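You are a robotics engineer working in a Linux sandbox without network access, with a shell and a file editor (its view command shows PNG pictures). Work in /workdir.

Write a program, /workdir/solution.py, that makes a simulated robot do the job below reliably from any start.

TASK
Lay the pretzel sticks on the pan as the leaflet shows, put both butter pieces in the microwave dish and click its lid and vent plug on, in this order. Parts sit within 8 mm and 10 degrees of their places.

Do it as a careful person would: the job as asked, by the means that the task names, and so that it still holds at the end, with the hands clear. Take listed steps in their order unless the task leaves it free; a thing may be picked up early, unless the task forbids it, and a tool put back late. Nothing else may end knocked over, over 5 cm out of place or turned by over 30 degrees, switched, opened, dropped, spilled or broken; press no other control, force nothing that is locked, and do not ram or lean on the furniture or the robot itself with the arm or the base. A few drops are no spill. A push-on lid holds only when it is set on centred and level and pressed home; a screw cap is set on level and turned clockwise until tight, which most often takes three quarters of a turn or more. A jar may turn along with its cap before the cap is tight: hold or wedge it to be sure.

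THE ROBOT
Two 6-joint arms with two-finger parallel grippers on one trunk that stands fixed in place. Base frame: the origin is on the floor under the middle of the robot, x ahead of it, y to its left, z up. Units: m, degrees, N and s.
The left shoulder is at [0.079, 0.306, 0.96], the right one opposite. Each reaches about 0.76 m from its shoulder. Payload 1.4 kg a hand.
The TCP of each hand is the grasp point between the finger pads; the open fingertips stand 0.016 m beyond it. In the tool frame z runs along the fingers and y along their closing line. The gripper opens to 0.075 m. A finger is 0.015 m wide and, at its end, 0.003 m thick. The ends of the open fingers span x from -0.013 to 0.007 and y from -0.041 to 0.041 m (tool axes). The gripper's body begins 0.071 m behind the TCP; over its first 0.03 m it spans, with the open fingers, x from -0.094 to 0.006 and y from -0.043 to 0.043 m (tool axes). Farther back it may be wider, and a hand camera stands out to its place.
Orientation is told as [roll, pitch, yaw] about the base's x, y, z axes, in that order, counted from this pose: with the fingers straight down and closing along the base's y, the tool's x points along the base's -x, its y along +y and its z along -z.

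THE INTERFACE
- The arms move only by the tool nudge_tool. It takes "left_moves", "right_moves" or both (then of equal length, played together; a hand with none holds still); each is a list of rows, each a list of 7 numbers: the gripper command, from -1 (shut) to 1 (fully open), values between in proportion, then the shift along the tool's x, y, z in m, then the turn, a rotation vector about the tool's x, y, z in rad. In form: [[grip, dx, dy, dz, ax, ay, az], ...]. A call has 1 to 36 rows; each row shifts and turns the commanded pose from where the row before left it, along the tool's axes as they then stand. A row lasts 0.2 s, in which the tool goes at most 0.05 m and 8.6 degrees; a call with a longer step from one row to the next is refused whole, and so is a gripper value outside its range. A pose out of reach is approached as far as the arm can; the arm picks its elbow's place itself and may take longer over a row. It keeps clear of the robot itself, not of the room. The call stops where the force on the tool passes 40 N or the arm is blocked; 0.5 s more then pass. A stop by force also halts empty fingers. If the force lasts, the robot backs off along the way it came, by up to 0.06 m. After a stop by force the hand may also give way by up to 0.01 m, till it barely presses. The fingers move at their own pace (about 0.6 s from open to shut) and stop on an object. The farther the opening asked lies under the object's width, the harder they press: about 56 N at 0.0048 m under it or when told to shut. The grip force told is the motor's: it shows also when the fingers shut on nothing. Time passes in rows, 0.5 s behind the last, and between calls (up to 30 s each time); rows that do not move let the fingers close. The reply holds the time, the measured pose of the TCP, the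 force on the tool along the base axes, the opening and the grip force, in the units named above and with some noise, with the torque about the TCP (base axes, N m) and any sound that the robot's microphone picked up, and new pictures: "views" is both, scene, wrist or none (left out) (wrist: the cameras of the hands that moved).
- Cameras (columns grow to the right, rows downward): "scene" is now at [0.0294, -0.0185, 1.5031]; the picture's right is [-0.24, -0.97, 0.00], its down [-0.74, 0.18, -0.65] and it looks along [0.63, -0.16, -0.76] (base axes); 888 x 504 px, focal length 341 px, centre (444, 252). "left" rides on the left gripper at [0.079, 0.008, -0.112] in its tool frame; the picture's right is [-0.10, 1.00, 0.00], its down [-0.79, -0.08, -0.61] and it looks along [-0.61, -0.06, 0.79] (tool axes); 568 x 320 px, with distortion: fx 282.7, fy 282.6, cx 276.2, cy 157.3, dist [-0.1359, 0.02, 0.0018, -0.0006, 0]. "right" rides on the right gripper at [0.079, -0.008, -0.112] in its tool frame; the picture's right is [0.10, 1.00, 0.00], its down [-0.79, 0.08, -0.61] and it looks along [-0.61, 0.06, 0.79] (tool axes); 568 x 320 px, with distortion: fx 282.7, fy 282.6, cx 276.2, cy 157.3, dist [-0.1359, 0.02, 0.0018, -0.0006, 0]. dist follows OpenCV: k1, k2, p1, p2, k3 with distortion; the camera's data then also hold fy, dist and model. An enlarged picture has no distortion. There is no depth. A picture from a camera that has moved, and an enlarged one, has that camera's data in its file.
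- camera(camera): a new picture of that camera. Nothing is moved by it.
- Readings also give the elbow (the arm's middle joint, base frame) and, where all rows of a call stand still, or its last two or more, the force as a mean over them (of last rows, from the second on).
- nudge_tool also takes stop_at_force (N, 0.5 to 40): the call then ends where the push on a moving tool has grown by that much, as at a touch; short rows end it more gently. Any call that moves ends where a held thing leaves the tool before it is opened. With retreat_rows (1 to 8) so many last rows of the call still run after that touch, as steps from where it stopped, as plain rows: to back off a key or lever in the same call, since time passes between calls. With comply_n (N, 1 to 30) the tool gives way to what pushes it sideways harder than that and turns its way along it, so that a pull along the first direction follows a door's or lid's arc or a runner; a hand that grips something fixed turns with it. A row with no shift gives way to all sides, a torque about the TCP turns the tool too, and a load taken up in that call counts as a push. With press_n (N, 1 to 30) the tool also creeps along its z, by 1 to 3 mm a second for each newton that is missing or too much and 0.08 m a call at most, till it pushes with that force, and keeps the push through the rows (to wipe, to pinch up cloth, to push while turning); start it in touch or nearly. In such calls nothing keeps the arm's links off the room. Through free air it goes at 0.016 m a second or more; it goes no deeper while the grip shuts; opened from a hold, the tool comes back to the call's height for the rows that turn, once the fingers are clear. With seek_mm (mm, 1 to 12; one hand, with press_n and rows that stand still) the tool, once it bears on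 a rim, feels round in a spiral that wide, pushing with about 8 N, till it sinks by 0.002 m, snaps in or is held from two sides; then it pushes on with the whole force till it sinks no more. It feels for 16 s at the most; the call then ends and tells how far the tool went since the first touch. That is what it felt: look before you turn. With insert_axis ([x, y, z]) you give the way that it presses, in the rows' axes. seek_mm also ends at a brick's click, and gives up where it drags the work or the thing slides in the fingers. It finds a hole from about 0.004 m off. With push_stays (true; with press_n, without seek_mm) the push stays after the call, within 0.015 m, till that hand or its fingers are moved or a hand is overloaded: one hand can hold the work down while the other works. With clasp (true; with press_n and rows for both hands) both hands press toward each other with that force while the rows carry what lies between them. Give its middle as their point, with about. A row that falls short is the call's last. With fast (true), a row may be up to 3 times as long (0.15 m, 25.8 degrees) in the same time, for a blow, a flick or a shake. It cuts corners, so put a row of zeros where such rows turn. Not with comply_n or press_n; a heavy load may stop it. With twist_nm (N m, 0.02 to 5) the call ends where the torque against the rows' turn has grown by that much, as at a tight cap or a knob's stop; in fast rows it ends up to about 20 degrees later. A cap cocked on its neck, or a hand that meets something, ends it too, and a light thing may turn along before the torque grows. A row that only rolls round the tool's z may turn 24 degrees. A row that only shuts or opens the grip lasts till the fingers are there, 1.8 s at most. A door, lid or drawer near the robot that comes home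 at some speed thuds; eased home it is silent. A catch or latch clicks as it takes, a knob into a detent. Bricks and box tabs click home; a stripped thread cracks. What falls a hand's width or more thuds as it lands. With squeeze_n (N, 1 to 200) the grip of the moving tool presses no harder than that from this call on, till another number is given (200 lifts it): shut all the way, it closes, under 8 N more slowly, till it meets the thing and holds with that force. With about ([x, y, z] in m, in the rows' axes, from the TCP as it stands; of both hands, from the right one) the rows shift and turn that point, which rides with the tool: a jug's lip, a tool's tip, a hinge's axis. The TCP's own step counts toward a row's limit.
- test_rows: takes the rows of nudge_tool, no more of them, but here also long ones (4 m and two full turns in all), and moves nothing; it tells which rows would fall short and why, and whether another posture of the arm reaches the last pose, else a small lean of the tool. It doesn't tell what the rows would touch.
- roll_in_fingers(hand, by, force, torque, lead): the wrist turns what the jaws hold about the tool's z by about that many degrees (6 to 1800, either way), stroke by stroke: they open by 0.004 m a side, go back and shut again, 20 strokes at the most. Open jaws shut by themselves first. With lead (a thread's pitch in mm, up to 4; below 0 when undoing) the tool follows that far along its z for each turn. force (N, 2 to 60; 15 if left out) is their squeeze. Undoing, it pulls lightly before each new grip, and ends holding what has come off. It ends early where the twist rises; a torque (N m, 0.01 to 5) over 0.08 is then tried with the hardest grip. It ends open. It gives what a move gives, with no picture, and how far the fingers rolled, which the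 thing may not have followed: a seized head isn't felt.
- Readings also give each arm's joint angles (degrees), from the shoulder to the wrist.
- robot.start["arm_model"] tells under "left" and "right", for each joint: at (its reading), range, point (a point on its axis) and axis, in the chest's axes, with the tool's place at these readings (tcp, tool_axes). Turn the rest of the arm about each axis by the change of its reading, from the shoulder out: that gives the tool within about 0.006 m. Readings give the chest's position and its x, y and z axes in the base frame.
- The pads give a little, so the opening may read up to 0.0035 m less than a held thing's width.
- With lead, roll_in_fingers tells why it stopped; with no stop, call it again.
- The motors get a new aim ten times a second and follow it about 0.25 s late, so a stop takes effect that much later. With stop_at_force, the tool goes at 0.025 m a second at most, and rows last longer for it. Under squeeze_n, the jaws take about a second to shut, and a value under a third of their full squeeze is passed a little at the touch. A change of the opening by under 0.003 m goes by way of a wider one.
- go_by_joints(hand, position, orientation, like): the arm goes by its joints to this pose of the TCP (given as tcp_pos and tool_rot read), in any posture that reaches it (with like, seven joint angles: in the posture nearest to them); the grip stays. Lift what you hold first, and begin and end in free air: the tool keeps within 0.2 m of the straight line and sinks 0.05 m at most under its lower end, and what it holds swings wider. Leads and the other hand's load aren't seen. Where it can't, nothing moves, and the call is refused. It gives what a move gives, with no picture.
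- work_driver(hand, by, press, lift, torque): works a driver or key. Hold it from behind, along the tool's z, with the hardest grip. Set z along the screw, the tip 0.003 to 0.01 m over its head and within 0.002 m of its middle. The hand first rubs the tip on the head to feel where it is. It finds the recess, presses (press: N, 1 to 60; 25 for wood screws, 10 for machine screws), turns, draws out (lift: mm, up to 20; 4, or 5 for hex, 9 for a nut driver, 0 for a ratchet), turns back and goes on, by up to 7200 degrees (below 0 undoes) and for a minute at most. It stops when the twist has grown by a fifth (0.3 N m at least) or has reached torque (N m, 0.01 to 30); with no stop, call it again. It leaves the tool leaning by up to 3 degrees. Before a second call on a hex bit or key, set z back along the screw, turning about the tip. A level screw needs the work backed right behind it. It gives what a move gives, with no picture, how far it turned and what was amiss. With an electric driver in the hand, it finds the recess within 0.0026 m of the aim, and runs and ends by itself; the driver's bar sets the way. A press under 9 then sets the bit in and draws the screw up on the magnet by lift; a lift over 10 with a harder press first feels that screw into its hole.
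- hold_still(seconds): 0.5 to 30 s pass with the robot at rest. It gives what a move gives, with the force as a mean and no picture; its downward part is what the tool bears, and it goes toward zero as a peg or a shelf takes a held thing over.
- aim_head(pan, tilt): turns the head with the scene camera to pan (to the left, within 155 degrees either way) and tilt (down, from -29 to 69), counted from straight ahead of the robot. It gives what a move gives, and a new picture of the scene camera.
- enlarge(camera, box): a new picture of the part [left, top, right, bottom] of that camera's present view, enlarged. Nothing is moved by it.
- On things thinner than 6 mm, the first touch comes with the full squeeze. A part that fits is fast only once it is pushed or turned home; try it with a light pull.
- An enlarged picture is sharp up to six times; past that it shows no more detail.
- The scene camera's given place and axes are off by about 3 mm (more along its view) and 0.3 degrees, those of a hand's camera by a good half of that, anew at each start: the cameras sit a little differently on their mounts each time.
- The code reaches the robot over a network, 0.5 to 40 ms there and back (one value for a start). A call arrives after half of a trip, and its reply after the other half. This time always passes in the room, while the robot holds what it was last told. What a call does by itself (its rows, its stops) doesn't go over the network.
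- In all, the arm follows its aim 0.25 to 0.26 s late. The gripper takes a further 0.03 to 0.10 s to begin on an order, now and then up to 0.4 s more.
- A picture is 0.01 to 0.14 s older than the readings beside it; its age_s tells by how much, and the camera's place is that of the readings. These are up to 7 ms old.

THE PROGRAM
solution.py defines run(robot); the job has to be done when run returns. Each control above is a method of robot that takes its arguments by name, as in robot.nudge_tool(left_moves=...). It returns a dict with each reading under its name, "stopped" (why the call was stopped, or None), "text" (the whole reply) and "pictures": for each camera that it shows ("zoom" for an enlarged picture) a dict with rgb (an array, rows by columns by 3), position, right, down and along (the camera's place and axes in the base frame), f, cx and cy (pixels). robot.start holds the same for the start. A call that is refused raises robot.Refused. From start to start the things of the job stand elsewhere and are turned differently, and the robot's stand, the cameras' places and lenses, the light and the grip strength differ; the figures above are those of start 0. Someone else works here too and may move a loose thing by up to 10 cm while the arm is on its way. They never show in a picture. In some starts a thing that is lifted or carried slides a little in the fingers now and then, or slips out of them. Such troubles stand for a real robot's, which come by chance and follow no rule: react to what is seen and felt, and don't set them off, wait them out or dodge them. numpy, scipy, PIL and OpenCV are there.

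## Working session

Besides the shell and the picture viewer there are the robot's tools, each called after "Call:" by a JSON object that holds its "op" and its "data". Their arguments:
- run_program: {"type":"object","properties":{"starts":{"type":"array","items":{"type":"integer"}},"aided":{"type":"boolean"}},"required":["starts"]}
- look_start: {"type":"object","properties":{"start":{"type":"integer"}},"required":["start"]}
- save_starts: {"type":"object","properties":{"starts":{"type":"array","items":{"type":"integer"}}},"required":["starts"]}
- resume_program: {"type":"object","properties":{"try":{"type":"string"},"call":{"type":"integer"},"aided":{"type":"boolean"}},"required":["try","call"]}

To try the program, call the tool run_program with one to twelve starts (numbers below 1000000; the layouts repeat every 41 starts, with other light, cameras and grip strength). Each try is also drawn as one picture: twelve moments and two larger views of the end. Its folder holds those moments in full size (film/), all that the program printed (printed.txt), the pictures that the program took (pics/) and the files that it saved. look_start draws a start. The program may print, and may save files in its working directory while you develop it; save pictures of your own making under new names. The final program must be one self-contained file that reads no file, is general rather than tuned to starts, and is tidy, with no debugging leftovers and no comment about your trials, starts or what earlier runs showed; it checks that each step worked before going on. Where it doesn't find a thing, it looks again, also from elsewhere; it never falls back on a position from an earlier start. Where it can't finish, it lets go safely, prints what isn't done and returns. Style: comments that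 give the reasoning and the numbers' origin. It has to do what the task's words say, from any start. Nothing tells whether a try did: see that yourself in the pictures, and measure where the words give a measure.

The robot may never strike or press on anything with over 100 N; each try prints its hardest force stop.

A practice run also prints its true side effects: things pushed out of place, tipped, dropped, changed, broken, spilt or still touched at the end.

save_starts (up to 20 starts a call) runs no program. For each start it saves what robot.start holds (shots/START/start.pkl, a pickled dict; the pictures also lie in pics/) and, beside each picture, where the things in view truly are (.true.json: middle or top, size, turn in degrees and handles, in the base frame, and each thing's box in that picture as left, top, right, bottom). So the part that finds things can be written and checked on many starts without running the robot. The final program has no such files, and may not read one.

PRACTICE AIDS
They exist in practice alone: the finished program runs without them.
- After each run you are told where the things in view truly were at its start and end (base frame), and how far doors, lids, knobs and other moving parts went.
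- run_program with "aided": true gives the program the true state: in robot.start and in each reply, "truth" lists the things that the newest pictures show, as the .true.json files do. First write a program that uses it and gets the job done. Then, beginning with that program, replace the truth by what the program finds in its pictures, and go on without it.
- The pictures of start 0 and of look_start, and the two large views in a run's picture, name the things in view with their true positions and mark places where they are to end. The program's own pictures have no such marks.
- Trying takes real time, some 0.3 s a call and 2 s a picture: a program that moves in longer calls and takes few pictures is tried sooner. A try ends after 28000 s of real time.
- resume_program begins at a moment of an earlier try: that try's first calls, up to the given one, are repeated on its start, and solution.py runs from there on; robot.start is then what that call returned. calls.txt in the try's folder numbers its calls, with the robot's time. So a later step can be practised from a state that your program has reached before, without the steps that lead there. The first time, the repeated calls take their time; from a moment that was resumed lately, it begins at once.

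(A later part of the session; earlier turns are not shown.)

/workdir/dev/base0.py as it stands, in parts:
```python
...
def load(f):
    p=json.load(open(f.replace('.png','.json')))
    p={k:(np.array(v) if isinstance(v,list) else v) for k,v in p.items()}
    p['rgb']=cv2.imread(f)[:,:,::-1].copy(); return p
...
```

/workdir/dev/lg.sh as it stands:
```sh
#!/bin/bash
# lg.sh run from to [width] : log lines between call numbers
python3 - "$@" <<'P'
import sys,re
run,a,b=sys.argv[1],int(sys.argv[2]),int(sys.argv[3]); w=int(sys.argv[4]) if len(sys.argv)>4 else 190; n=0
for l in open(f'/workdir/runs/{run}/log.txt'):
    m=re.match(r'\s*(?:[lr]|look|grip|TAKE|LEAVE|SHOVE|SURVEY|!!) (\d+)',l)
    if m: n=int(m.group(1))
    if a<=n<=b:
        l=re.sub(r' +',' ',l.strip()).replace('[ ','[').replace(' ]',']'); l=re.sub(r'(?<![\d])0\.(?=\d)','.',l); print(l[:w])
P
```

Call:
{"op": "run_program", "data": {"starts": [44,45,55,66,69,71,73,8], "aided": true}}

```text
start 44: the program ran to its end; ended at 889 s after 463 calls; force stops 0; side effects: none; picture: runs/020_start44/film.png
truly, at the start (base frame, m): fluted pan middle [0.414, -0.098, 0.734], turned -85.0 degrees; salted pretzel stick middle [0.41, 0.389, 0.751], turned 0.0 degrees; rye pretzel stick middle [0.411, 0.201, 0.751], turned -1.0 degrees; salted pretzel stick middle [0.414, 0.342, 0.751], turned -1.0 degrees; rye pretzel stick middle [0.405, 0.295, 0.751], turned 1.0 degrees; salted pretzel stick middle [0.288, 0.11, 0.746], turned 169.0 degrees; rye pretzel stick middle [0.268, 0.25, 0.737], turned -108.0 degrees; salted pretzel stick middle [0.413, 0.248, 0.751], turned 0.0 degrees; microwave dish middle [0.382, -0.398, 0.748], turned -84.0 degrees; whole butter stick middle [0.286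, -0.452, 0.747], turned -90.0 degrees; half butter stick middle [0.286, -0.298, 0.747], turned 152.0 degrees; microwave dish lid middle [0.496, -0.405, 0.737], turned -95.0 degrees; vent plug middle [0.28, -0.065, 0.736], turned -91.0 degrees; butter board middle [0.285, -0.407, 0.728], turned -90.0 degrees; plug rest middle [0.277, -0.21, 0.731], turned -90.0 degrees; dough board middle [0.41, 0.248, 0.732], turned -90.0 degrees
truly, at the end (base frame, m): fluted pan middle [0.414, -0.098, 0.734], turned -85.0 degrees; salted pretzel stick middle [0.417, -0.139, 0.741], turned 5.0 degrees; rye pretzel stick middle [0.405, -0.016, 0.741], turned 5.0 degrees; salted pretzel stick middle [0.403, 0.024, 0.741], turned 4.0 degrees; rye pretzel stick middle [0.41, -0.097, 0.741], turned 5.0 degrees; salted pretzel stick middle [0.426, -0.221, 0.741], turned 5.0 degrees; rye pretzel stick middle [0.42, -0.181, 0.741], turned -176.0 degrees; salted pretzel stick middle [0.409, -0.057, 0.741], turned 5.0 degrees; microwave dish middle [0.386, -0.441, 0.748], turned -84.0 degrees; whole butter stick middle [0.382, -0.402, 0.745], turned -85.0 degrees; half butter stick middle [0.392, -0.506, 0.745], turned 96.0 degrees; microwave dish lid middle [0.386, -0.441, 0.778], turned -84.0 degrees; vent plug middle [0.386, -0.441, 0.793], turned -170.0 degrees; butter board middle [0.285, -0.407, 0.728], turned -90.0 degrees; caddy handle middle [0.292, -0.655, 0.751], turned 0.0 degrees; caddy slat middle [0.347, -0.65, 0.753], turned -90.0 degrees
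Setback: the left arm stopped in row 4 (left hand): the held thing left the tool; the commanded pose is now the measured one
Setback: the half butter stick doesn't go home
Setback: the half butter stick doesn't go home
All done.

start 45: the program ran to its end; ended at 716 s after 353 calls; force stops 0; side effects: none; picture: runs/020_start45/film.png
truly, at the start (base frame, m): fluted pan middle [0.439, -0.042, 0.734], turned -90.0 degrees; salted pretzel stick middle [0.437, 0.443, 0.751], turned -5.0 degrees; rye pretzel stick middle [0.425, 0.301, 0.751], turned -152.0 degrees; salted pretzel stick middle [0.437, 0.396, 0.751], turned -6.0 degrees; rye pretzel stick middle [0.275, 0.303, 0.737], turned 87.0 degrees; salted pretzel stick middle [0.413, 0.21, 0.751], turned -4.0 degrees; rye pretzel stick middle [0.418, 0.162, 0.751], turned -5.0 degrees; salted pretzel stick middle [0.248, 0.125, 0.737], turned -82.0 degrees; microwave dish middle [0.38, -0.347, 0.748], turned -93.0 degrees; whole butter stick middle [0.27, -0.403, 0.747], turned -93.0 degrees; half butter stick middle [0.245, -0.285, 0.747], turned 43.0 degrees; microwave dish lid middle [0.48, -0.369, 0.737], turned -89.0 degrees; vent plug middle [0.267, -0.064, 0.736], turned 2.0 degrees; plug rest middle [0.277, -0.16, 0.731], turned -90.0 degrees; dough board middle [0.425, 0.303, 0.732], turned -95.0 degrees; butter board middle [0.273, -0.358, 0.728], turned -93.0 degrees
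truly, at the end (base frame, m): fluted pan middle [0.439, -0.043, 0.734], turned -90.0 degrees; salted pretzel stick middle [0.441, 0.081, 0.741], turned 0.0 degrees; rye pretzel stick middle [0.438, -0.043, 0.741], turned 180.0 degrees; salted pretzel stick middle [0.439, -0.002, 0.741], turned 0.0 degrees; rye pretzel stick middle [0.437, 0.039, 0.741], turned 0.0 degrees; salted pretzel stick middle [0.436, -0.083, 0.741], turned 0.0 degrees; rye pretzel stick middle [0.435, -0.123, 0.741], turned -2.0 degrees; salted pretzel stick middle [0.44, -0.167, 0.741], turned -180.0 degrees; microwave dish middle [0.38, -0.348, 0.748], turned -93.0 degrees; whole butter stick middle [0.382, -0.313, 0.745], turned 87.0 degrees; half butter stick middle [0.375, -0.41, 0.745], turned 87.0 degrees; microwave dish lid middle [0.38, -0.348, 0.778], turned -93.0 degrees; vent plug middle [0.38, -0.348, 0.793], turned -169.0 degrees; caddy handle middle [0.292, -0.605, 0.751], turned 0.0 degrees; caddy slat middle [0.347, -0.6, 0.753], turned -90.0 degrees; butter board middle [0.273, -0.358, 0.728], turned -93.0 degrees
Setback: the left arm stopped in row 4 (left hand): the held thing left the tool; the commanded pose is now the measured one
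Setback: the vent plug is not where it was expected
All done.

start 55: the program ran to its end; ended at 924 s after 387 calls; force stops 0; side effects: none; picture: runs/020_start55/film.png
truly, at the start (base frame, m): fluted pan middle [0.47, -0.005, 0.734], turned -90.0 degrees; salted pretzel stick middle [0.46, 0.489, 0.751], turned 0.0 degrees; rye pretzel stick middle [0.329, 0.034, 0.737], turned 92.0 degrees; salted pretzel stick middle [0.464, 0.442, 0.751], turned -1.0 degrees; rye pretzel stick middle [0.337, 0.39, 0.737], turned 101.0 degrees; salted pretzel stick middle [0.456, 0.254, 0.751], turned 1.0 degrees; rye pretzel stick middle [0.452, 0.157, 0.737], turned -180.0 degrees; salted pretzel stick middle [0.479, 0.353, 0.751], turned 0.0 degrees; microwave dish middle [0.441, -0.286, 0.748], turned -88.0 degrees; whole butter stick middle [0.31, -0.317, 0.746], turned 99.0 degrees; half butter stick middle [0.664, -0.049, 0.741], turned 36.0 degrees; microwave dish lid middle [0.545, -0.305, 0.737], turned -90.0 degrees; vent plug middle [0.33, 0.264, 0.736], turned -127.0 degrees; plug rest middle [0.327, -0.11, 0.731], turned -90.0 degrees; butter board middle [0.348, -0.303, 0.728], turned -94.0 degrees; dough board middle [0.46, 0.348, 0.732], turned -90.0 degrees
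truly, at the end (base frame, m): fluted pan middle [0.47, -0.006, 0.734], turned -90.0 degrees; salted pretzel stick middle [0.471, 0.035, 0.741], turned 0.0 degrees; rye pretzel stick middle [0.468, -0.087, 0.741], turned 0.0 degrees; salted pretzel stick middle [0.469, -0.046, 0.741], turned 0.0 degrees; rye pretzel stick middle [0.469, -0.005, 0.741], turned 180.0 degrees; salted pretzel stick middle [0.469, -0.129, 0.741], turned 0.0 degrees; rye pretzel stick middle [0.47, 0.075, 0.741], turned 180.0 degrees; salted pretzel stick middle [0.471, 0.117, 0.741], turned 0.0 degrees; microwave dish middle [0.441, -0.286, 0.748], turned -88.0 degrees; whole butter stick middle [0.44, -0.249, 0.745], turned -88.0 degrees; half butter stick middle [0.445, -0.35, 0.745], turned -88.0 degrees; microwave dish lid middle [0.545, -0.305, 0.737], turned -90.0 degrees; vent plug middle [0.33, 0.264, 0.736], turned -127.0 degrees; caddy handle middle [0.342, -0.555, 0.751], turned 0.0 degrees; caddy slat middle [0.397, -0.55, 0.753], turned -90.0 degrees; caddy slat middle [0.442, -0.55, 0.753], turned -90.0 degrees
Setback: the salted stick is not where it was expected
Setback: the right arm stopped in row 4 (right hand): the arm was blocked; the commanded pose is now the measured one
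Setback: the right arm stopped in row 20 (right hand): the arm was blocked; the commanded pose is now the measured one
Setback: the right arm stopped in row 20 (right hand): the arm was blocked; the commanded pose is now the measured one
Setback: the right arm stopped in row 21 (right hand): the arm was blocked; the commanded pose is now the measured one
Setback: the right arm stopped in row 21 (right hand): the arm was blocked; the commanded pose is now the measured one
Setback: the right arm stopped in row 20 (right hand): the arm was blocked; the commanded pose is now the measured one
Setback: the right arm stopped in row 3 (right hand): the arm was blocked; the commanded pose is now the measured one
Setback: the right arm stopped in row 20 (right hand): the arm was blocked; the commanded pose is now the measured one
Setback: the right arm stopped in row 21 (right hand): the arm was blocked; the commanded pose is now the measured one
Setback: the right arm stopped in row 3 (right hand): the arm was blocked; the commanded pose is now the measured one
Not done: the lid, and all that comes after it.

start 66: the program ran to its end; ended at 857 s after 409 calls; force stops 0; side effects: none; picture: runs/020_start66/film.png
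truly, at the start (base frame, m): fluted pan middle [0.42, -0.055, 0.734], turned -90.0 degrees; salted pretzel stick middle [0.423, 0.441, 0.751], turned 2.0 degrees; rye pretzel stick middle [0.43, 0.253, 0.751], turned 1.0 degrees; salted pretzel stick middle [0.429, 0.394, 0.751], turned 1.0 degrees; rye pretzel stick middle [0.421, 0.346, 0.751], turned 3.0 degrees; salted pretzel stick middle [0.426, 0.206, 0.751], turned 3.0 degrees; rye pretzel stick middle [0.318, 0.367, 0.737], turned 90.0 degrees; salted pretzel stick middle [0.263, 0.199, 0.737], turned 77.0 degrees; microwave dish middle [0.39, -0.361, 0.748], turned -93.0 degrees; whole butter stick middle [0.27, -0.371, 0.747], turned 106.0 degrees; half butter stick middle [0.561, -0.069, 0.741], turned 63.0 degrees; microwave dish lid middle [0.518, -0.357, 0.737], turned -90.0 degrees; vent plug middle [0.327, -0.243, 0.735], turned 59.0 degrees; butter board middle [0.29, -0.355, 0.728], turned -89.0 degrees; plug rest middle [0.277, -0.16, 0.731], turned -90.0 degrees; leaflet middle [0.659, -0.335, 0.83], turned -92.0 degrees
truly, at the end (base frame, m): fluted pan middle [0.42, -0.055, 0.734], turned -90.0 degrees; salted pretzel stick middle [0.419, -0.096, 0.741], turned 0.0 degrees; rye pretzel stick middle [0.418, -0.056, 0.741], turned 0.0 degrees; salted pretzel stick middle [0.419, 0.068, 0.741], turned 0.0 degrees; rye pretzel stick middle [0.418, -0.137, 0.741], turned 0.0 degrees; salted pretzel stick middle [0.417, -0.014, 0.741], turned 0.0 degrees; rye pretzel stick middle [0.422, 0.027, 0.741], turned -180.0 degrees; salted pretzel stick middle [0.419, -0.178, 0.741], turned 0.0 degrees; microwave dish middle [0.39, -0.372, 0.748], turned -92.0 degrees; whole butter stick middle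 [0.391, -0.337, 0.745], turned -92.0 degrees; half butter stick middle [0.388, -0.44, 0.745], turned 88.0 degrees; microwave dish lid middle [0.39, -0.372, 0.778], turned -92.0 degrees; vent plug middle [0.39, -0.372, 0.793], turned 61.0 degrees; caddy handle middle [0.292, -0.605, 0.751], turned 0.0 degrees; caddy slat middle [0.347, -0.6, 0.753], turned -90.0 degrees; butter board middle [0.29, -0.355, 0.728], turned -89.0 degrees
Setback: the right arm stopped in row 3 (right hand): the arm was blocked; the commanded pose is now the measured one
Setback: the lid is not where it was expected
Setback: the vent plug doesn't go home
All done.

start 69: the program ran to its end; ended at 755 s after 357 calls; force stops 0; side effects: salted stick broken; picture: runs/020_start69/film.png
truly, at the start (base frame, m): fluted pan middle [0.513, 0.034, 0.734], turned -89.0 degrees; salted pretzel stick middle [0.44, 0.549, 0.751], turned 12.0 degrees; rye pretzel stick middle [0.545, 0.357, 0.751], turned -175.0 degrees; salted pretzel stick middle [0.615, 0.503, 0.737], turned -89.0 degrees; rye pretzel stick middle [0.505, 0.445, 0.751], turned 1.0 degrees; salted pretzel stick middle [0.376, 0.365, 0.737], turned 71.0 degrees; rye pretzel stick middle [0.512, 0.293, 0.751], turned 8.0 degrees; salted pretzel stick middle [0.381, 0.152, 0.737], turned -96.0 degrees; microwave dish middle [0.49, -0.255, 0.748], turned -90.0 degrees; whole butter stick middle [0.374, -0.287, 0.747], turned 108.0 degrees; half butter stick middle [0.398, -0.165, 0.747], turned -142.0 degrees; microwave dish lid middle [0.588, -0.276, 0.737], turned -91.0 degrees; vent plug middle [0.326, 0.02, 0.736], turned 109.0 degrees; plug rest middle [0.377, -0.06, 0.731], turned -90.0 degrees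; butter board middle [0.39, -0.255, 0.728], turned -90.0 degrees; dough board middle [0.51, 0.398, 0.732], turned -90.0 degrees
truly, at the end (base frame, m): fluted pan middle [0.514, 0.035, 0.734], turned -88.0 degrees; salted pretzel stick middle [0.515, -0.087, 0.741], turned 2.0 degrees; rye pretzel stick middle [0.511, 0.116, 0.741], turned -178.0 degrees; salted pretzel stick middle [0.511, 0.161, 0.741], turned -179.0 degrees; rye pretzel stick middle [0.514, -0.047, 0.741], turned 1.0 degrees; salted pretzel stick middle [0.513, -0.005, 0.741], turned 1.0 degrees; rye pretzel stick middle [0.512, 0.036, 0.741], turned 1.0 degrees; salted pretzel stick middle [0.512, 0.076, 0.741], turned 1.0 degrees; microwave dish middle [0.49, -0.255, 0.748], turned -90.0 degrees; whole butter stick middle [0.491, -0.219, 0.745], turned 90.0 degrees; half butter stick middle [0.489, -0.32, 0.745], turned 90.0 degrees; microwave dish lid middle [0.49, -0.255, 0.778], turned -90.0 degrees; vent plug middle [0.49, -0.255, 0.793], turned 79.0 degrees; caddy handle middle [0.392, -0.505, 0.751], turned 0.0 degrees; caddy slat middle [0.447, -0.5, 0.753], turned -90.0 degrees; caddy slat middle [0.492, -0.5, 0.753], turned -90.0 degrees
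Setback: the salted stick is not where it was expected
Setback: from near, the grip planned for the salted stick looks poor
All done.

start 71: the program ran to its end; ended at 1180 s after 582 calls; force stops 0; side effects: none; picture: runs/020_start71/film.png
truly, at the start (base frame, m): fluted pan middle [0.635, -0.012, 0.734], turned -89.0 degrees; salted pretzel stick middle [0.565, 0.472, 0.751], turned 2.0 degrees; rye pretzel stick middle [0.571, 0.284, 0.751], turned 1.0 degrees; salted pretzel stick middle [0.57, 0.425, 0.751], turned 1.0 degrees; rye pretzel stick middle [0.562, 0.378, 0.751], turned 3.0 degrees; salted pretzel stick middle [0.567, 0.237, 0.751], turned 3.0 degrees; rye pretzel stick middle [0.577, 0.19, 0.751], turned 1.0 degrees; salted pretzel stick middle [0.572, 0.331, 0.751], turned 1.0 degrees; microwave dish middle [0.59, -0.305, 0.748], turned -90.0 degrees; whole butter stick middle [0.437, -0.352, 0.741], turned 85.0 degrees; half butter stick middle [0.513, -0.278, 0.747], turned 69.0 degrees; microwave dish lid middle [0.7, -0.306, 0.737], turned -85.0 degrees; vent plug middle [0.438, -0.175, 0.736], turned 100.0 degrees; dough board middle [0.569, 0.331, 0.732], turned -88.0 degrees; caddy handle middle [0.492, -0.555, 0.751], turned 0.0 degrees; caddy slat middle [0.547, -0.55, 0.753], turned -90.0 degrees
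truly, at the end (base frame, m): fluted pan middle [0.636, -0.013, 0.734], turned -89.0 degrees; salted pretzel stick middle [0.637, -0.137, 0.741], turned -179.0 degrees; rye pretzel stick middle [0.636, -0.095, 0.741], turned -179.0 degrees; salted pretzel stick middle [0.634, 0.028, 0.741], turned 1.0 degrees; rye pretzel stick middle [0.633, 0.069, 0.741], turned 1.0 degrees; salted pretzel stick middle [0.631, 0.11, 0.741], turned 1.0 degrees; rye pretzel stick middle [0.637, -0.015, 0.741], turned 1.0 degrees; salted pretzel stick middle [0.639, -0.056, 0.741], turned -179.0 degrees; microwave dish middle [0.536, -0.31, 0.748], turned -94.0 degrees; whole butter stick middle [0.538, -0.274, 0.745], turned -94.0 degrees; half butter stick middle [0.533, -0.375, 0.745], turned -94.0 degrees; microwave dish lid middle [0.448, 0.02, 0.737], turned -88.0 degrees; vent plug middle [0.438, -0.175, 0.736], turned 100.0 degrees; caddy handle middle [0.492, -0.555, 0.751], turned 0.0 degrees; butter board middle [0.47, -0.303, 0.728], turned -94.0 degrees; caddy slat middle [0.547, -0.55, 0.753], turned -90.0 degrees
Setback: the lid is not where it was expected
Setback: the lid is not where it was expected
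Setback: the right arm stopped in row 3 (right hand): the arm was blocked; the commanded pose is now the measured one
Setback: the right arm stopped in row 3 (right hand): the arm was blocked; the commanded pose is now the measured one
Setback: the fingers didn't get down beside the lid
Setback: the fingers didn't get down beside the lid
Setback: the fingers didn't get down beside the lid
Setback: the fingers didn't get down beside the lid
Setback: the fingers didn't get down beside the lid
Setback: the fingers didn't get down beside the lid
Setback: the fingers didn't get down beside the lid
Setback: the fingers didn't get down beside the lid
Not done: the whole butter stick, and all that comes after it.

start 73: the program ran to its end; ended at 1096 s after 547 calls; force stops 0; side effects: none; picture: runs/020_start73/film.png
truly, at the start (base frame, m): fluted pan middle [0.517, -0.018, 0.734], turned -89.0 degrees; salted pretzel stick middle [0.51, 0.489, 0.751], turned 0.0 degrees; rye pretzel stick middle [0.457, 0.324, 0.751], turned -160.0 degrees; salted pretzel stick middle [0.514, 0.442, 0.751], turned -1.0 degrees; rye pretzel stick middle [0.505, 0.395, 0.751], turned 1.0 degrees; salted pretzel stick middle [0.506, 0.254, 0.751], turned 1.0 degrees; rye pretzel stick middle [0.515, 0.207, 0.751], turned -1.0 degrees; salted pretzel stick middle [0.386, 0.194, 0.737], turned -94.0 degrees; microwave dish middle [0.49, -0.315, 0.748], turned -98.0 degrees; whole butter stick middle [0.39, -0.35, 0.747], turned -90.0 degrees; half butter stick middle [0.348, -0.171, 0.745], turned -30.0 degrees; microwave dish lid middle [0.595, -0.305, 0.737], turned -90.0 degrees; vent plug middle [0.363, -0.241, 0.742], turned 122.0 degrees; plug rest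 middle [0.377, -0.11, 0.731], turned -90.0 degrees; dough board middle [0.51, 0.348, 0.732], turned -90.0 degrees; butter board middle [0.39, -0.305, 0.728], turned -90.0 degrees
truly, at the end (base frame, m): fluted pan middle [0.517, -0.019, 0.734], turned -89.0 degrees; salted pretzel stick middle [0.517, 0.022, 0.741], turned 1.0 degrees; rye pretzel stick middle [0.517, -0.018, 0.741], turned -179.0 degrees; salted pretzel stick middle [0.514, 0.105, 0.741], turned 1.0 degrees; rye pretzel stick middle [0.514, 0.063, 0.741], turned 1.0 degrees; salted pretzel stick middle [0.515, -0.06, 0.741], turned 1.0 degrees; rye pretzel stick middle [0.518, -0.101, 0.741], turned 1.0 degrees; salted pretzel stick middle [0.52, -0.143, 0.741], turned -179.0 degrees; microwave dish middle [0.5, -0.316, 0.748], turned -97.0 degrees; whole butter stick middle [0.506, -0.281, 0.745], turned 83.0 degrees; half butter stick middle [0.492, -0.38, 0.745], turned 83.0 degrees; microwave dish lid middle [0.5, -0.316, 0.778], turned -97.0 degrees; vent plug middle [0.343, 0.127, 0.736], turned 147.0 degrees; caddy handle middle [0.392, -0.555, 0.751], turned 0.0 degrees; caddy slat middle [0.447, -0.55, 0.753], turned -90.0 degrees; butter board middle [0.39, -0.305, 0.728], turned -90.0 degrees
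Setback: the vent plug is not where it was expected
Setback: from near, the grip planned for the vent plug looks poor
Setback: the right arm stopped in row 3 (right hand): the arm was blocked (hand on something outside); the commanded pose is now the measured one
Setback: the right arm stopped in row 1 (right hand): the arm was blocked (hand on something outside); the commanded pose is now the measured one
Setback: the right arm stopped in row 2 (right hand): the arm was blocked; the commanded pose is now the measured one
Setback: the right arm stopped in row 3 (right hand): the arm was blocked; the commanded pose is now the measured one
Setback: the vent plug doesn't go home
Setback: the vent plug is not where it was expected
Setback: the vent plug is not where it was expected
Setback: the vent plug is not where it was expected
Setback: the vent plug is not where it was expected
Setback: the vent plug is not where it was expected
Not done: the vent plug, and all that comes after it.

start 8: the program ran to its end; ended at 635 s after 328 calls; force stops 0; side effects: none; picture: runs/020_start8/film.png
truly, at the start (base frame, m): fluted pan middle [0.418, -0.157, 0.734], turned -86.0 degrees; salted pretzel stick middle [0.43, 0.337, 0.751], turned -8.0 degrees; rye pretzel stick middle [0.404, 0.151, 0.751], turned -9.0 degrees; salted pretzel stick middle [0.427, 0.29, 0.751], turned -9.0 degrees; rye pretzel stick middle [0.411, 0.245, 0.751], turned -7.0 degrees; salted pretzel stick middle [0.392, 0.105, 0.751], turned -7.0 degrees; rye pretzel stick middle [0.253, 0.034, 0.737], turned 98.0 degrees; salted pretzel stick middle [0.412, 0.197, 0.751], turned -9.0 degrees; microwave dish middle [0.39, -0.46, 0.748], turned -87.0 degrees; whole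 butter stick middle [0.25, -0.523, 0.746], turned 69.0 degrees; half butter stick middle [0.29, -0.378, 0.747], turned -90.0 degrees; microwave dish lid middle [0.495, -0.455, 0.737], turned -90.0 degrees; vent plug middle [0.234, -0.433, 0.736], turned 86.0 degrees; plug rest middle [0.277, -0.26, 0.731], turned -90.0 degrees; butter board middle [0.29, -0.455, 0.728], turned -90.0 degrees; dough board middle [0.409, 0.197, 0.732], turned -98.0 degrees
truly, at the end (base frame, m): fluted pan middle [0.418, -0.157, 0.734], turned -86.0 degrees; salted pretzel stick middle [0.408, -0.033, 0.741], turned 4.0 degrees; rye pretzel stick middle [0.419, -0.157, 0.741], turned 3.0 degrees; salted pretzel stick middle [0.414, -0.117, 0.741], turned 3.0 degrees; rye pretzel stick middle [0.412, -0.075, 0.741], turned 3.0 degrees; salted pretzel stick middle [0.424, -0.279, 0.741], turned 4.0 degrees; rye pretzel stick middle [0.422, -0.238, 0.741], turned 3.0 degrees; salted pretzel stick middle [0.421, -0.2, 0.741], turned 3.0 degrees; microwave dish middle [0.391, -0.459, 0.748], turned -87.0 degrees; whole butter stick middle [0.389, -0.42, 0.745], turned 94.0 degrees; half butter stick middle [0.396, -0.526, 0.745], turned -87.0 degrees; microwave dish lid middle [0.391, -0.459, 0.778], turned -87.0 degrees; vent plug middle [0.391, -0.459, 0.793], turned 44.0 degrees; butter board middle [0.29, -0.455, 0.728], turned -90.0 degrees; caddy handle middle [0.292, -0.705, 0.751], turned 0.0 degrees; caddy slat middle [0.347, -0.7, 0.753], turned -90.0 degrees
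Setback: the rye stick is not where it was expected
All done.
```

```bash
cd /workdir; grep -n "TAKE\|SETBACK\|SHOVE\|LEAVE" runs/020_start55/log.txt | tail -24 | cut -c1-170; 
```

```text
295:TAKE 276 half butter stick (0.670 -0.054 0.741 y36 t0) right cost 11.7 grasp (-0.021 0.000 0.013 p40 y0 r0) to dish (0.066 0.000 0.020 y0 t0) t=1152
299:SETBACK the right arm stopped in row 4 (right hand): the arm was blocked; the commanded pose is now the measured one
304:TAKE 283 half butter stick (0.670 -0.054 0.741 y36 t0) right cost 16.1 grasp (-0.021 0.000 0.013 p40 y0 r0) to dish (0.066 0.000 0.020 y0 t0) t=1200
306:SETBACK the right arm stopped in row 20 (right hand): the arm was blocked; the commanded pose is now the measured one
311:TAKE 288 half butter stick (0.670 -0.054 0.741 y36 t0) right cost 19.6 grasp (-0.021 0.000 0.013 p40 y0 r0) to None (0.320 -0.028 0.741 y45 t0) t=1255
313:SETBACK the right arm stopped in row 20 (right hand): the arm was blocked; the commanded pose is now the measured one
318:TAKE 293 half butter stick (0.670 -0.054 0.741 y36 t0) right cost 23.6 grasp (-0.021 0.000 0.013 p40 y0 r0) to None (0.320 -0.028 0.741 y45 t0) t=1319
320:SETBACK the right arm stopped in row 21 (right hand): the arm was blocked; the commanded pose is now the measured one
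325:TAKE 298 half butter stick (0.670 -0.054 0.741 y36 t0) right cost 27.6 grasp (-0.021 0.000 0.013 p40 y0 r0) to None (0.320 -0.028 0.741 y45 t0) t=1377
327:SETBACK the right arm stopped in row 21 (right hand): the arm was blocked; the commanded pose is now the measured one
332:TAKE 303 half butter stick (0.670 -0.054 0.741 y36 t0) right cost 31.6 grasp (-0.021 0.000 0.013 p40 y0 r0) to None (0.320 -0.028 0.741 y45 t0) t=1425
334:SETBACK the right arm stopped in row 20 (right hand): the arm was blocked; the commanded pose is now the measured one
339:TAKE 308 half butter stick (0.670 -0.054 0.741 y36 t0) right cost 35.6 grasp (-0.021 0.000 0.013 p40 y0 r0) to None (0.320 -0.028 0.741 y45 t0) t=1472
344:SETBACK the right arm stopped in row 3 (right hand): the arm was blocked; the commanded pose is now the measured one
349:TAKE 315 half butter stick (0.670 -0.054 0.741 y36 t0) right cost 39.6 grasp (-0.021 0.000 0.013 p40 y0 r0) to None (0.320 -0.028 0.741 y45 t0) t=1525
351:SETBACK the right arm stopped in row 20 (right hand): the arm was blocked; the commanded pose is now the measured one
356:TAKE 320 half butter stick (0.670 -0.054 0.741 y36 t0) right cost 43.6 grasp (-0.021 0.000 0.013 p40 y0 r0) to None (0.320 -0.028 0.741 y45 t0) t=1574
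358:SETBACK the right arm stopped in row 21 (right hand): the arm was blocked; the commanded pose is now the measured one
363:TAKE 325 half butter stick (0.670 -0.054 0.741 y36 t0) right cost 47.6 grasp (-0.021 0.000 0.013 p40 y0 r0) to None (0.320 -0.028 0.741 y45 t0) t=1627
368:SETBACK the right arm stopped in row 3 (right hand): the arm was blocked; the commanded pose is now the measured one
373:TAKE 332 half butter stick (0.670 -0.054 0.741 y36 t0) right cost 51.6 grasp (-0.021 0.000 0.013 p40 y0 r0) to None (0.320 -0.028 0.741 y45 t0) t=1675
395:LEAVE 344 half butter stick None (0.320 -0.028 0.741 y45 t0) pivot -16
423:TAKE 360 half butter stick (0.323 -0.024 0.738 y45 t1) right cost 0.2 grasp (-0.005 0.000 0.015 p15 y0 r0) to dish (0.066 0.000 0.020 y0 t0) t=1781
443:LEAVE 371 half butter stick dish (0.066 0.000 0.020 y0 t0) pivot -1
```

```bash
cd /workdir && dev/lg.sh 020_start55 274 290 200; echo ...; dev/lg.sh 020_start55 332 346 200; python - <<'E'
import pickle
R,V=pickle.load(open('runs/020_start55/rec.pkl','rb'))
for n,name,k,rep in R:
    if n in (277,279,284,333,335): print(n,name,rep['right_joint angles'],rep['right_elbow'],rep['right_tcp_pos'],rep['right_contact_force'],rep['right_wrist_torque'],rep['stopped'] and 'STOP')
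E
```

```text
r 274 n13 (.200 -.500 .980 p10 y-25 r0) miss [-0. 1.3 -4.1 .8 .8 .1] F [-.9 1.6 -2.4] gap 37.1
SURVEY 276 15 dish (.447 -.294 .725 y-88 t0) s.30
TAKE 276 half butter stick (.670 -.054 .741 y36 t0) right cost 11.7 grasp (-.021 .000 .013 p40 y0 r0) to dish (.066 .000 .020 y0 t0) t=1152
r 277 n19 (.615 -.080 .799 p40 y41 r-8) miss [.1 -3.7 -1.1 -.2 .2 -.4] F [-9. -4. .4] gap 74.9
look 278 d [-.6 -.3 -1. -0. .2 -0.] | Pan 35/.95/1.1, HB 61/.63/2.8
!! 279 stopped in row 4 (right hand): the arm was blocked; the commanded pose is now the measured one ['the right forearm leant on something, up to 22 N', 'stops so far: 1', 'stopped in row 4 (right h
SETBACK the right arm stopped in row 4 (right hand): the arm was blocked; the commanded pose is now the measured one
r 279 n4 (.651 -.063 .780 p40 y41 r-8) miss [-25. -13.1 1.4 -.5 1.3 -.2] F [-2.1 -1.4 .9] gap 60.2
!! 281 None ['stops so far: 1']
r 281 n20 (.200 -.500 .980 p10 y-25 r0) miss [2.1 .8 -1.8 .4 .2 .6] F [-1.1 1.7 -1.9] gap 49.6
SURVEY 283 15
TAKE 283 half butter stick (.670 -.054 .741 y36 t0) right cost 16.1 grasp (-.021 .000 .013 p40 y0 r0) to dish (.066 .000 .020 y0 t0) t=1200
!! 284 stopped in row 20 (right hand): the arm was blocked; the commanded pose is now the measured one ['the right forearm leant on something, up to 18 N', 'stops so far: 2', 'stopped in row 20 (right
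SETBACK the right arm stopped in row 20 (right hand): the arm was blocked; the commanded pose is now the measured one
r 284 n19 (.615 -.080 .799 p40 y41 r-8) miss [-7.3 -2.5 5. -.2 .2 -.4] F [-.7 -.6 0.] gap 74.6
!! 286 None ['stops so far: 2']
r 286 n19 (.200 -.500 .980 p10 y-25 r0) miss [2.2 -1. -2.9 .2 0. 0.] F [-1.9 3.6 -2.4] gap 74.6
SURVEY 288 15
TAKE 288 half butter stick (.670 -.054 .741 y36 t0) right cost 19.6 grasp (-.021 .000 .013 p40 y0 r0) to None (.320 -.028 .741 y45 t0) t=1255
!! 289 stopped in row 20 (right hand): the arm was blocked; the commanded pose is now the measured one ['the right forearm leant on something, up to 19 N', 'stops so far: 3', 'stopped in row 20 (right
SETBACK the right arm stopped in row 20 (right hand): the arm was blocked; the commanded pose is now the measured one
r 289 n19 (.615 -.080 .799 p40 y41 r-8) miss [-6. -2.5 4.2 -.3 -0. -.3] F [-.4 -.9 -.1] gap 74.6
...
SURVEY 332 15
TAKE 332 half butter stick (.670 -.054 .741 y36 t0) right cost 51.6 grasp (-.021 .000 .013 p40 y0 r0) to None (.320 -.028 .741 y45 t0) t=1675
!! 333 None ['stops so far: 10']
r 333 n19 (.616 -.080 .799 p40 y41 r-8) miss [-2.5 -3.3 -.4 -.1 .8 -.4] F [-2.6 -.9 .3] gap 74.6
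look 334 d [-1.3 1. -1. 0. .2 .2] | Pan 35/.95/2.0, HB 61/.64/2.4
!! 335 None ['the right forearm leant on something, up to 27 N', 'stops so far: 10']
r 335 n4 (.651 -.063 .780 p40 y41 r-8) miss [-1.5 -.8 -1.6 -.2 .4 .1] F [-6.2 -2.6 .3] gap 53.1
look 336 d [-.8 1.2 -.4 0. .1 .2] | Pan 32/.91/.9, HB 61/.62/1.7
!! 337 None ['stops so far: 10']
r 337 n1 (.651 -.063 .777 p40 y41 r-8) miss [.5 2.6 1.5 .1 -.3 .2] F [-7.8 -3.1 1.2] gap 49.6
!! 338 None ['stops so far: 10']
r 338 n1 (.651 -.063 .777 p40 y41 r-8) miss [-.6 1.9 -.4 .1 -.2 .2] F [3.6 1.9 -1.3] gap 49.6
!! 339 None ['stops so far: 10']
r 339 n1 (.651 -.063 .777 p40 y41 r-8) miss [.1 2.1 -.4 .1 -.3 .3] F [-2.6 -.7 -.3] gap 49.6
!! 340 None ['stops so far: 10']
r 340 n4 (.653 -.065 .754 p40 y41 r-8) miss [5.7 6.6 10.8 .8 -1.8 .2] F [-3.1 -.5 1.1] gap 49.6
!! 341 None ['stops so far: 10']
r 341 n4 (.653 -.065 .754 p40 y41 r-8) miss [-.7 .3 -1.8 -.2 .2 .1] F [2. .9 -.1] gap 49.6
!! 342 None ['stops so far: 10']
grip 342 (0,) {'squeeze_n': 7.8} gap 30.4 7.9
!! 343 None ['stops so far: 10']
r 343 n3 (.649 -.064 .775 p39 y41 r-8) miss [.6 -2.8 -1.8 -0. -.1 -.2] F [-1.4 -1.2 -1.3] gap 30.4
look 344 d [.5 -.2 .8 0. -.1 -.1] | Pan 33/.91/.9, HB 28/.54/2.8 | held [-14. .1 5.3 .1 24.3 -.1]
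LEAVE 344 half butter stick None (.320 -.028 .741 y45 t0) pivot -16
!! 345 None ['the right forearm leant on something, up to 8 N', 'stops so far: 10']
r 345 n18 (.303 -.045 .793 p40 y45 r-0) miss [1.9 -.2 1.8 .2 -.1 -.2] F [-1.7 -2.8 .5] gap 30.4
look 346 d [-.8 -.7 -.3 -.1 .1 0.] | ~Pan 93/.65/10.2, Plug 86/.59/2.3, SS 76/.33/1.8, ~SS 72/.58/2.5, RS 76/.62/1.6, ~RS 51/.59/2.0, HB 28/.71/1.2 | held [-.4 -0. -.1 -.3 -0. .1]
berth c1.7 lean 0 lift .0 swing 0
277 nudge_tool [22.0, 58.2, 0.0, 67.1, 16.3, 86.0, -14.0] [0.2869, -0.209, 1.099] [0.6118, -0.0768, 0.7916] [-9.0, -4.0, 0.4] [0.02, -0.1, -0.02] None
279 nudge_tool [22.2, 64.1, 0.0, 58.7, 19.7, 86.0, -13.9] [0.2979, -0.202, 1.075] [0.6227, -0.0686, 0.7758] [-2.1, -1.4, 0.9] [0.0, -0.03, 0.03] STOP
284 nudge_tool [22.1, 55.9, 0.0, 69.8, 15.7, 86.3, -13.7] [0.2811, -0.2101, 1.1081] [0.606, -0.0785, 0.7984] [-0.7, -0.6, 0.0] [0.01, -0.01, -0.01] STOP
333 nudge_tool [22.0, 58.0, 0.0, 67.0, 17.0, 85.9, -13.8] [0.286, -0.209, 1.1] [0.6098, -0.0764, 0.7929] [-2.6, -0.9, 0.3] [-0.06, 0.05, -0.03] None
335 nudge_tool [22.4, 72.8, 0.0, 42.3, 26.4, 86.1, -14.0] [0.3121, -0.1959, 1.0381] [0.6473, -0.057, 0.7731] [-6.2, -2.6, 0.3] [0.05, 0.05, -0.01] None
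```

```bash
cd /workdir && cat src/60_plan.py
```

```text
# ---------------------------------------------------------------------------------------------
# Planning: which arm, which grip, which way
# ---------------------------------------------------------------------------------------------

class Berth(collections.namedtuple("Berth", "cost turn grasp lift opening")):
    """How the hand meets a part's place: turned by one of the part's symmetries and a lean, at
    `grasp` in the part's frame, raised by `lift`, with the fingers opened to `opening`."""

    def at(self, place):
        return raised(place @ self.turn @ self.grasp, self.lift)


# A part's way to `spot`, a pose on the thing `anchor` (None: in the base frame).
Plan = collections.namedtuple("Plan", "cost part arm grasp anchor spot")
# A push with both fingertips, which start at `grasp` in the part's frame and go by `shift`.
Shove = collections.namedtuple("Shove", "cost part arm grasp opening shift")
RISKY = 18      # above this cost, as for a far reach with a grip off the middle, other ways are weighed


# The robot's platform and the posts under its arms, as far as test_rows keeps a hand from them.
BODY = [Box.between((-0.2, -0.5, 0), (0.174, 0.5, 0.86))] + [
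    Box.between((0, y - 0.065, 0), (0.135, y + 0.065, 1.03)) for y in (-0.3, 0.3)]


def finger_outline(levels):
    """(z, x of the slanted edge, thickness) of a finger at these z."""
    return np.c_[levels, *(np.interp(levels, FINGER[::-1, 0], FINGER[::-1, k]) for k in (1, 2))]


@functools.lru_cache(maxsize=None)
def hand_balls(gap_mm, side):
    """Balls (x, y, z, radius) that cover the gripper and its camera, in the tool frame."""
    half = gap_mm * MM / 2
    levels = np.array([16, 13, 10, 6, 2, -3, -8, -13, -18, -24, -30, -38, -46, -54]) * MM
    balls = [(x, s * (half + y), z, 0) for z, slant, thickness in finger_outline(levels) for s in (-1, 1)
             for y in ((thickness, 0) if z > 0 else (thickness,)) for x in np.linspace(slant, FINGER_BACK + MM, 4)]
    body = Box.between((-0.088, -0.045, -0.068), (0.003, 0.045, -0.13))
    balls += [(*point, 0.01) for point in body.grid(0.031)]
    return np.array(balls + [(x, 0.008 * side, -0.115, 0.017) for x in (0.03, 0.055, 0.079)])


def part_balls(part):
    """Balls that cover a part, in its own frame."""
    return np.array([(*point, solid.radius) for solid in part.solids for point in solid.grid(0.012)])


def moved_balls(pose, balls):
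    return np.c_[apply(pose, balls[:, :3]), balls[:, 3]]


def pad_reach(pitch, depth):
    """For a pitched hand: how far the TCP is over the lowest corner, and how far ahead of it the
    points of a pad are that lie within `depth` of that corner's height."""
    pad = [(x, 0, z) for z, slant, _ in finger_outline(np.arange(16, -20, -1) * MM) for x in np.arange(FINGER_BACK, slant, -MM)]
    ahead, _, heights = apply(tool_pose((0, 0, 0), pitch), pad).T
    return -heights.min(), ahead[heights < heights.min() + depth]


def pitch_cost(pitch):
    return ((pitch - 15 * DEG) / (20 * DEG)) ** 2       # at 15 degrees the hand's weight takes up the wrist's play


@functools.lru_cache(maxsize=None)
def grasps(kind):
    """The ways to grip a kind of part, best first: (cost, tool pose in its frame)."""
    (low, high), options = kind.grip_zone, []
    for pitch, offset, aspect in itertools.product(kind.pitches, kind.offsets, kind.aspects):
        rise, ahead = pad_reach(pitch, high - low)
        grasp = frame(rotation=turn(aspect)) @ tool_pose((offset - ahead.mean(), 0, low + rise), pitch)
        # Gripped off its middle, a part may swing; the lid had better tip about its long axis than its short one.
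        swing = np.interp(abs(offset), (0, 0.005, 0.015, 0.03, 0.045), (0, 3, 4, 7, 12)) + abs(math.cos(aspect[2])) * (kind is Lid)
        options.append((pitch_cost(pitch) + swing, grasp))
    return sorted(options, key=lambda option: option[0])


def backed(pose, distance):
    """The pose from which the fingers come down along their own plane."""
    way = unit(UP - pose[2, 1] * pose[:3, 1])
    return frame(pose[:3, 3] + distance * way, pose[:3, :3])


def cheapest(options):
    return min((option for option in options if option), key=lambda option: option[0], default=None)


class Planner:
    """Plans for one part among all other things as they now lie.  Costs are rough measures of risk.

    With `steady`, the hand is already down among the things and must not swing round any more.
    """

    def __init__(self, world, part=None, steady=False):
        self.world, self.part, self.steady, self.known = world, part, steady, {}
        boxes = world.fixed + [box for thing in world.things if thing is not part for box in thing.boxes()]
        self.poses, self.halves, self.radii = (np.float32([getattr(box, field) for box in boxes])
                                               for field in ("pose", "half", "radius"))

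    def gaps(self, balls):
        """The least distance of each obstacle from these balls."""
        balls = np.float32(balls)
        beyond = np.abs((balls[:, :3] - self.poses[:, None, :3, 3]) @ self.poses[:, :3, :3]) - self.halves[:, None]
        x, y, z = np.moveaxis(beyond, -1, 0)
        distance = np.sqrt(np.maximum(x, 0) ** 2 + np.maximum(y, 0) ** 2 + np.maximum(z, 0) ** 2)
        return (distance + np.minimum(np.maximum(np.maximum(x, y), z), 0) - balls[:, 3]).min(1) - self.radii

    def hand_gaps(self, arm, pose, gap, load=None):
        """The same for an arm at this pose, and for what it holds; None if it can't get there."""
        joints = arm.solve(pose)
        if joints is None:
            return None
        balls = hand_balls(round(gap / MM), arm.side)
        (_, _, elbow, upper, lower, _), _, reading = arm.chain(joints, arm.seat)
        if reading[0, 3] < 0.35 and any(np.any(box.distance(apply(reading, balls[:, :3])) < balls[:, 3]) for box in BODY):
            return None
        if load:
            balls = np.vstack([balls, moved_balls(load.pose, part_balls(load))])
        wrist = [(*point, 0.06) for point in (lower, upper, 0.7 * upper + 0.3 * elbow)]
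        return self.gaps(np.vstack([moved_balls(pose, balls), wrist]))

    def clearance(self, arm, pose):
        """The least distance of the arm and its load from anything; minus infinity if it can't get there."""
        gaps = self.hand_gaps(arm, pose, max(arm.gap, arm.opening), arm.held)
        return -math.inf if gaps is None else float(gaps.min())

    def strain(self, arm, pose):
        """The cost of working at this pose: near the end of the arm's reach, or where it went wrong before."""
        spare = arm.spare_reach(pose)
        spare = spare and min(spare, arm.spare_reach(raised(pose, 0.04)))
        if spare < 0.0008:
            return math.inf
        return 4 * math.exp(-spare / 0.008) + sum(4 * math.exp(-norm(twist_to(pose, mishap) / spread(15, 12)) ** 2)
                                                  for mishap in self.world.mishaps)

    def turns(self, arm, place, grasp):
        """The symmetries and leans in which the arm reaches the part at that place: (cost, turn)."""
        options, leans = [], self.part.leans
        lean_cost = {lean: 0.8 * (number - len(leans) // 2) ** 2 for number, lean in enumerate(leans)}
        for spin, lean in itertools.product(np.arange(0, 2 * math.pi - 0.01, self.part.period), leans):
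            turned = frame(rotation=turn((0, 0, spin)) @ turn((lean, 0, 0)))
            pose = place @ turned @ grasp
            swing = norm(twist_to(pose, arm.pose)[3:]) if self.steady else 0
            if pose[2, 2] < -0.4 and swing < 25 * DEG:
                options.append((lean_cost[lean] + swing / (5 * DEG) + self.strain(arm, pose), turned))
        return sorted(options, key=lambda option: option[0])

    def berth(self, arm, place, grasp, taking):
        """The best way to take the part from that place or to let go of it there, or None."""
        key = (arm, place.tobytes(), grasp.tobytes(), taking)
            # A wide opening forgives a wrong estimate; a lift makes the grip shallower or the fall deeper.
            rooms = ((0.018, 0), (0.012, 0.5), (0.007, 1.8)) if taking else ((0.005, 0),)
            lifts = np.arange(0, 0.78 * np.ptp(self.part.grip_zone) if taking else 0.011, 0.0015)
            self.known[key], limit = None, math.inf
            for (cost, turned), lift, (room, price) in itertools.product(self.turns(arm, place, grasp), lifts, rooms):
                cost += price + ((lift / 0.0022) ** 2 if taking else lift / 0.001)
                berth = Berth(cost, turned, grasp, lift, self.part.width + room)
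                gaps = self.hand_gaps(arm, berth.at(place), berth.opening) if cost < limit else None
                if gaps is not None and gaps.min() > 0:
                    cost += (5 if taking else 1) * np.exp(-gaps / 0.002).sum()
                    if cost < limit:
                        self.known[key], limit = berth._replace(cost=cost), cost

    def landing(self, place, rigid):
        """The best berth for the held part.  Unless it must go on `rigid`, the ground may pivot it between the pads."""
        part, best = self.part, None
        for angle in [0] if rigid else sorted(part.swings, key=abs):
            grasp = inv(part.swung(angle))
            cost = pitch_cost(tool_angles(grasp)[0]) + 0.4 * math.sqrt(abs(angle) / DEG)
            berth = (not best or cost < best.cost) and self.berth(part.holder, place, grasp, False)
            best = cheapest([best, berth and berth._replace(cost=berth.cost + cost)])
        return best

    def direct(self, arms, start, anchor, spot, limit=math.inf):
        """The best plan that takes the part from `start` to the spot in one grip, or None."""
        goal, best = spot if anchor is None else anchor.place @ spot, None
        for (cost, grasp), arm in itertools.product(grasps(type(self.part)), arms):
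            for place, taking in ((start, True), (goal, False)):
                berth = self.berth(arm, place, grasp, taking) if cost < limit else None
                cost += berth.cost if berth else math.inf
            if cost < limit:
                best, limit = Plan(cost, self.part, arm, grasp, anchor, spot), cost
        return best

    def ease(self, arms, place, taking, limit=math.inf):
        """The least cost of taking the part from that place or leaving it there, or `limit` if that is less."""
        for (cost, grasp), arm in itertools.product(grasps(type(self.part)), arms):
            berth = cost < limit and self.berth(arm, place, grasp, taking)
            limit = min(limit, cost + berth.cost) if berth else limit
        return limit

    def free_spots(self, near):
        """Poses on the table or the dough board with room round the part, those nearest `near` first."""
        kind, balls, spots = type(self.part), part_balls(self.part), []
        boards = [box for board in self.world.all(DoughBoard) for box in board.boxes()]
        table = self.world.fixed[0]
        for x, y, yaw in itertools.product(np.arange(0.035, 0.3, 0.015), np.arange(-0.95, -0.05, 0.025), np.arange(4) * 45 * DEG):
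            spot = flat(*(self.world.corner + (x, y)), TABLE, yaw)
            ends = apply(spot, [(-kind.face[0], 0, 0), (kind.face[0], 0, 0)])
            ground = ground_under(ends, boards)
            if np.ptp(ground) == 0 and np.all(table.distance(ends + (-0.01, 0.01, 0)) < MM):
                spot = raised(spot, ground[0] - TABLE + kind.foot)
                around = self.gaps(moved_balls(spot, balls))[self.poses[:, 2, 3] + self.halves[:, 2] + self.radii > ground[0] + MM]
                if around.min() > 0.012:
                    spots.append((near(spot[:3, 3]) - min(around.min(), 0.03), spot))
        spots = [spot for _, spot in sorted(spots, key=lambda entry: entry[0])]
        if kind is Plug and tilt_of(self.part.place) > 45 * DEG:    # on the table, the hand can't pitch enough to stand it up
            return [raised(spot, -0.004) @ frame(rotation=turn((0, tilt * DEG, 0))) for spot in spots for tilt in (-100, 100)]
        return spots

    def relay(self, arms, anchor, spot):
        """The first leg of a way in two grips, by a free spot where the other arm or grip takes over."""
        givers = [arm for arm in arms if self.ease([arm], self.part.place, True) < math.inf]
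        takers = [arm for arm in arms if self.ease([arm], anchor.place @ spot, False) < math.inf]
        if not givers or not takers:
            return None

        def stretch(point):
            return max(0.42, *(min(norm(point[:2] - arm.seat[:2, 3]) for arm in some) for some in (givers, takers))
                       ) + 0.05 * norm(point - self.part.centre)

        best, tried = None, []
        for stop in self.free_spots(stretch):
            if any(norm(twist_to(stop, other)) < 0.04 for other in tried):
                continue
            tried.append(stop)
            limit = best.cost if best else math.inf
            first = self.direct(givers, self.part.place, None, stop, limit)
            second = first and self.direct(takers, stop, anchor, spot, limit - first.cost)
            if second:
                best = first._replace(cost=first.cost + second.cost)
            if len(tried) >= (10 if best else 40):
                break
        return best

    def aside(self, arms, away_from):
        """A plan that only puts the part on a free spot, near by but not near that point; or None."""
        part = self.part
        for stop in self.free_spots(lambda point: norm(point - part.centre) - 2 * min(norm(point - away_from), 0.25)):
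            if not part.holder:
                plan = self.direct(arms, part.place, None, stop, RISKY)
            else:
                berth = self.landing(stop, False)
                plan = berth and berth.cost < RISKY and Plan(berth.cost, part, part.holder, berth.grasp, None, stop)
            if plan:
                return plan
        return None

    def pushes(self, arms, heading, distance):
        """The ways to push the part by that distance along its x (heading 0, 2) or y (1, 3)."""
        part, (ahead, across) = self.part, np.roll(self.part.face[:2], heading)
        level = flat(*part.centre, yaw_of(part.place) + heading * math.pi / 2)
        shift, opening = distance * level[:3, 0], 0.7 * across
        for arm, pitch, way in itertools.product(arms, np.arange(-20, 41, 10) * DEG, (1, -1)):
            for lift in np.arange(0.004, 2 * part.foot - 0.005, 0.003):
                rise, reach = pad_reach(pitch, 2 * part.foot - lift)
                start = level @ tool_pose((-ahead - 0.005 - (way * reach).max(), 0, rise + lift - part.foot), pitch, math.pi * (way < 0))
                poses = [frame(share * shift) @ start for share in np.linspace(0, 1, 2 + int(distance / 0.02))]
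                cost = pitch_cost(pitch) + (lift / 0.007) ** 2 + self.strain(arm, start) + self.strain(arm, poses[-1])
                if cost == math.inf:
                    break
                gaps = [self.hand_gaps(arm, pose, opening) for pose in poses]
                if all(gap is not None for gap in gaps) and np.min(gaps) > 0.0005:
                    cost += 5 * np.exp(-np.min(gaps, 0) / 0.002).sum()
                    yield Shove(cost, part, arm, inv(part.place) @ start, opening, shift * (1 + 0.005 / distance))

    def shove(self, arms):
        """A push that makes a hemmed-in part so much easier to take that it is worth while, or None."""
        part, table = self.part, self.world.fixed[0]
        supports = supports_among([thing for thing in self.world.things if thing is not part], self.world)
        balls = part_balls(part)
        touching = np.minimum(self.gaps(moved_balls(part.place, balls)), 0)
        best, limit = None, self.ease(arms, part.place, True)
        for heading in range(4):
            for distance in np.arange(0.015, 0.13, 0.015):
                x, y, _ = apply(flat(*part.centre, yaw_of(part.place) + heading * math.pi / 2), (distance, 0, 0))
                result = frame((x, y, part.centre[2]), part.place[:3, :3])
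                if table.distance((x - 0.03, y + 0.04, TABLE)) > MM or np.any(self.gaps(moved_balls(result, balls)) < touching - 0.003):
                    break
                if not isinstance(part, Plug):
                    result = resting(type(part), x, y, yaw_of(result), supports)
                cost = 3 + 20 * distance
                worth = min(limit - cost - 1, 0.7 * RISKY)
                ease = self.ease(arms, result, True, worth)
                push, cost = ease < worth and cheapest(self.pushes(arms, heading, distance)), cost + ease
                if push and cost + push.cost < limit:
                    limit = cost + push.cost
                    best = push._replace(cost=limit)
        return best

    def viewpoint(self, arm, goal, least=0.0):
        """A pose clear of everything, over the goal and drawn back so that the camera sees all of the part."""
        back, least = unit(goal[:3, 0] * (1, 1, 0)), max(0.045, least)
        inward = unit((arm.seat[:3, 3] - goal[:3, 3]) * (1, 1, 0))
        shifts = [share * back for share in ((0, 0.015) if arm.held else (0.04, 0.02, 0))] + [0.04 * inward]
        poses = [frame(height * UP + shift) @ goal for height in least + np.arange(3) * 0.015 for shift in shifts]
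        pose = max(poses, key=lambda pose: min(self.clearance(arm, pose), 0.014))
        if self.clearance(arm, pose) < 0:
            raise Setback(f"the {arm.name} arm can't get over its goal")
        return pose

    def way(self, arm, goal):
        """Corner poses of a way to the goal: up, across and down, no higher than the obstacles ask.

        Across, it goes straight, or bends to keep within a range of distances from the shoulder.
        """
        def within(pose, near, far):
            offset = (pose[:3, 3] - arm.seat[:3, 3]) * (1, 1, 0)
            return frame(unit(offset) * np.clip(norm(offset), near, far) - offset) @ pose

        start, best, limit = arm.pose, None, math.inf
        # A part is carried so high that it would clear the sticks on the board even if it swung.
        floor = 0.04 + arm.held.foot + arm.held.hang if arm.held else 0
        for height, (near, far), slant in itertools.product(np.unique(np.maximum((0, 0.075, 0.1, 0.14, 0.2), floor)),
                                                            ((0, 1), (0.28, 1), (0.28, 0.52), (0.28, 0.42)), (0, 0.7)):
            rises = [max(0, TABLE + height - pose[2, 3]) for pose in (start, goal)]
            first, last = (within(raised(pose, rise), 0, norm(pose[:2, 3] - arm.seat[:2, 3]) - slant * rise)
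                           for pose, rise in zip((start, goal), rises))
            corners = [start, first, *(within(between(first, last, share), near, far) for share in (0.2, 0.5, 0.8)), last, goal]
            cost = 3 * slant + 10 * sum(norm(b[:3, 3] - a[:3, 3]) for a, b in zip(corners, corners[1:]))
            for pose in arm.route(corners, 0.02):
                if cost < limit:
                    cost += 5 * math.exp(-max(self.clearance(arm, pose), -0.015) / 0.006)
            if cost < limit:
                best, limit = corners, cost
        return best
```

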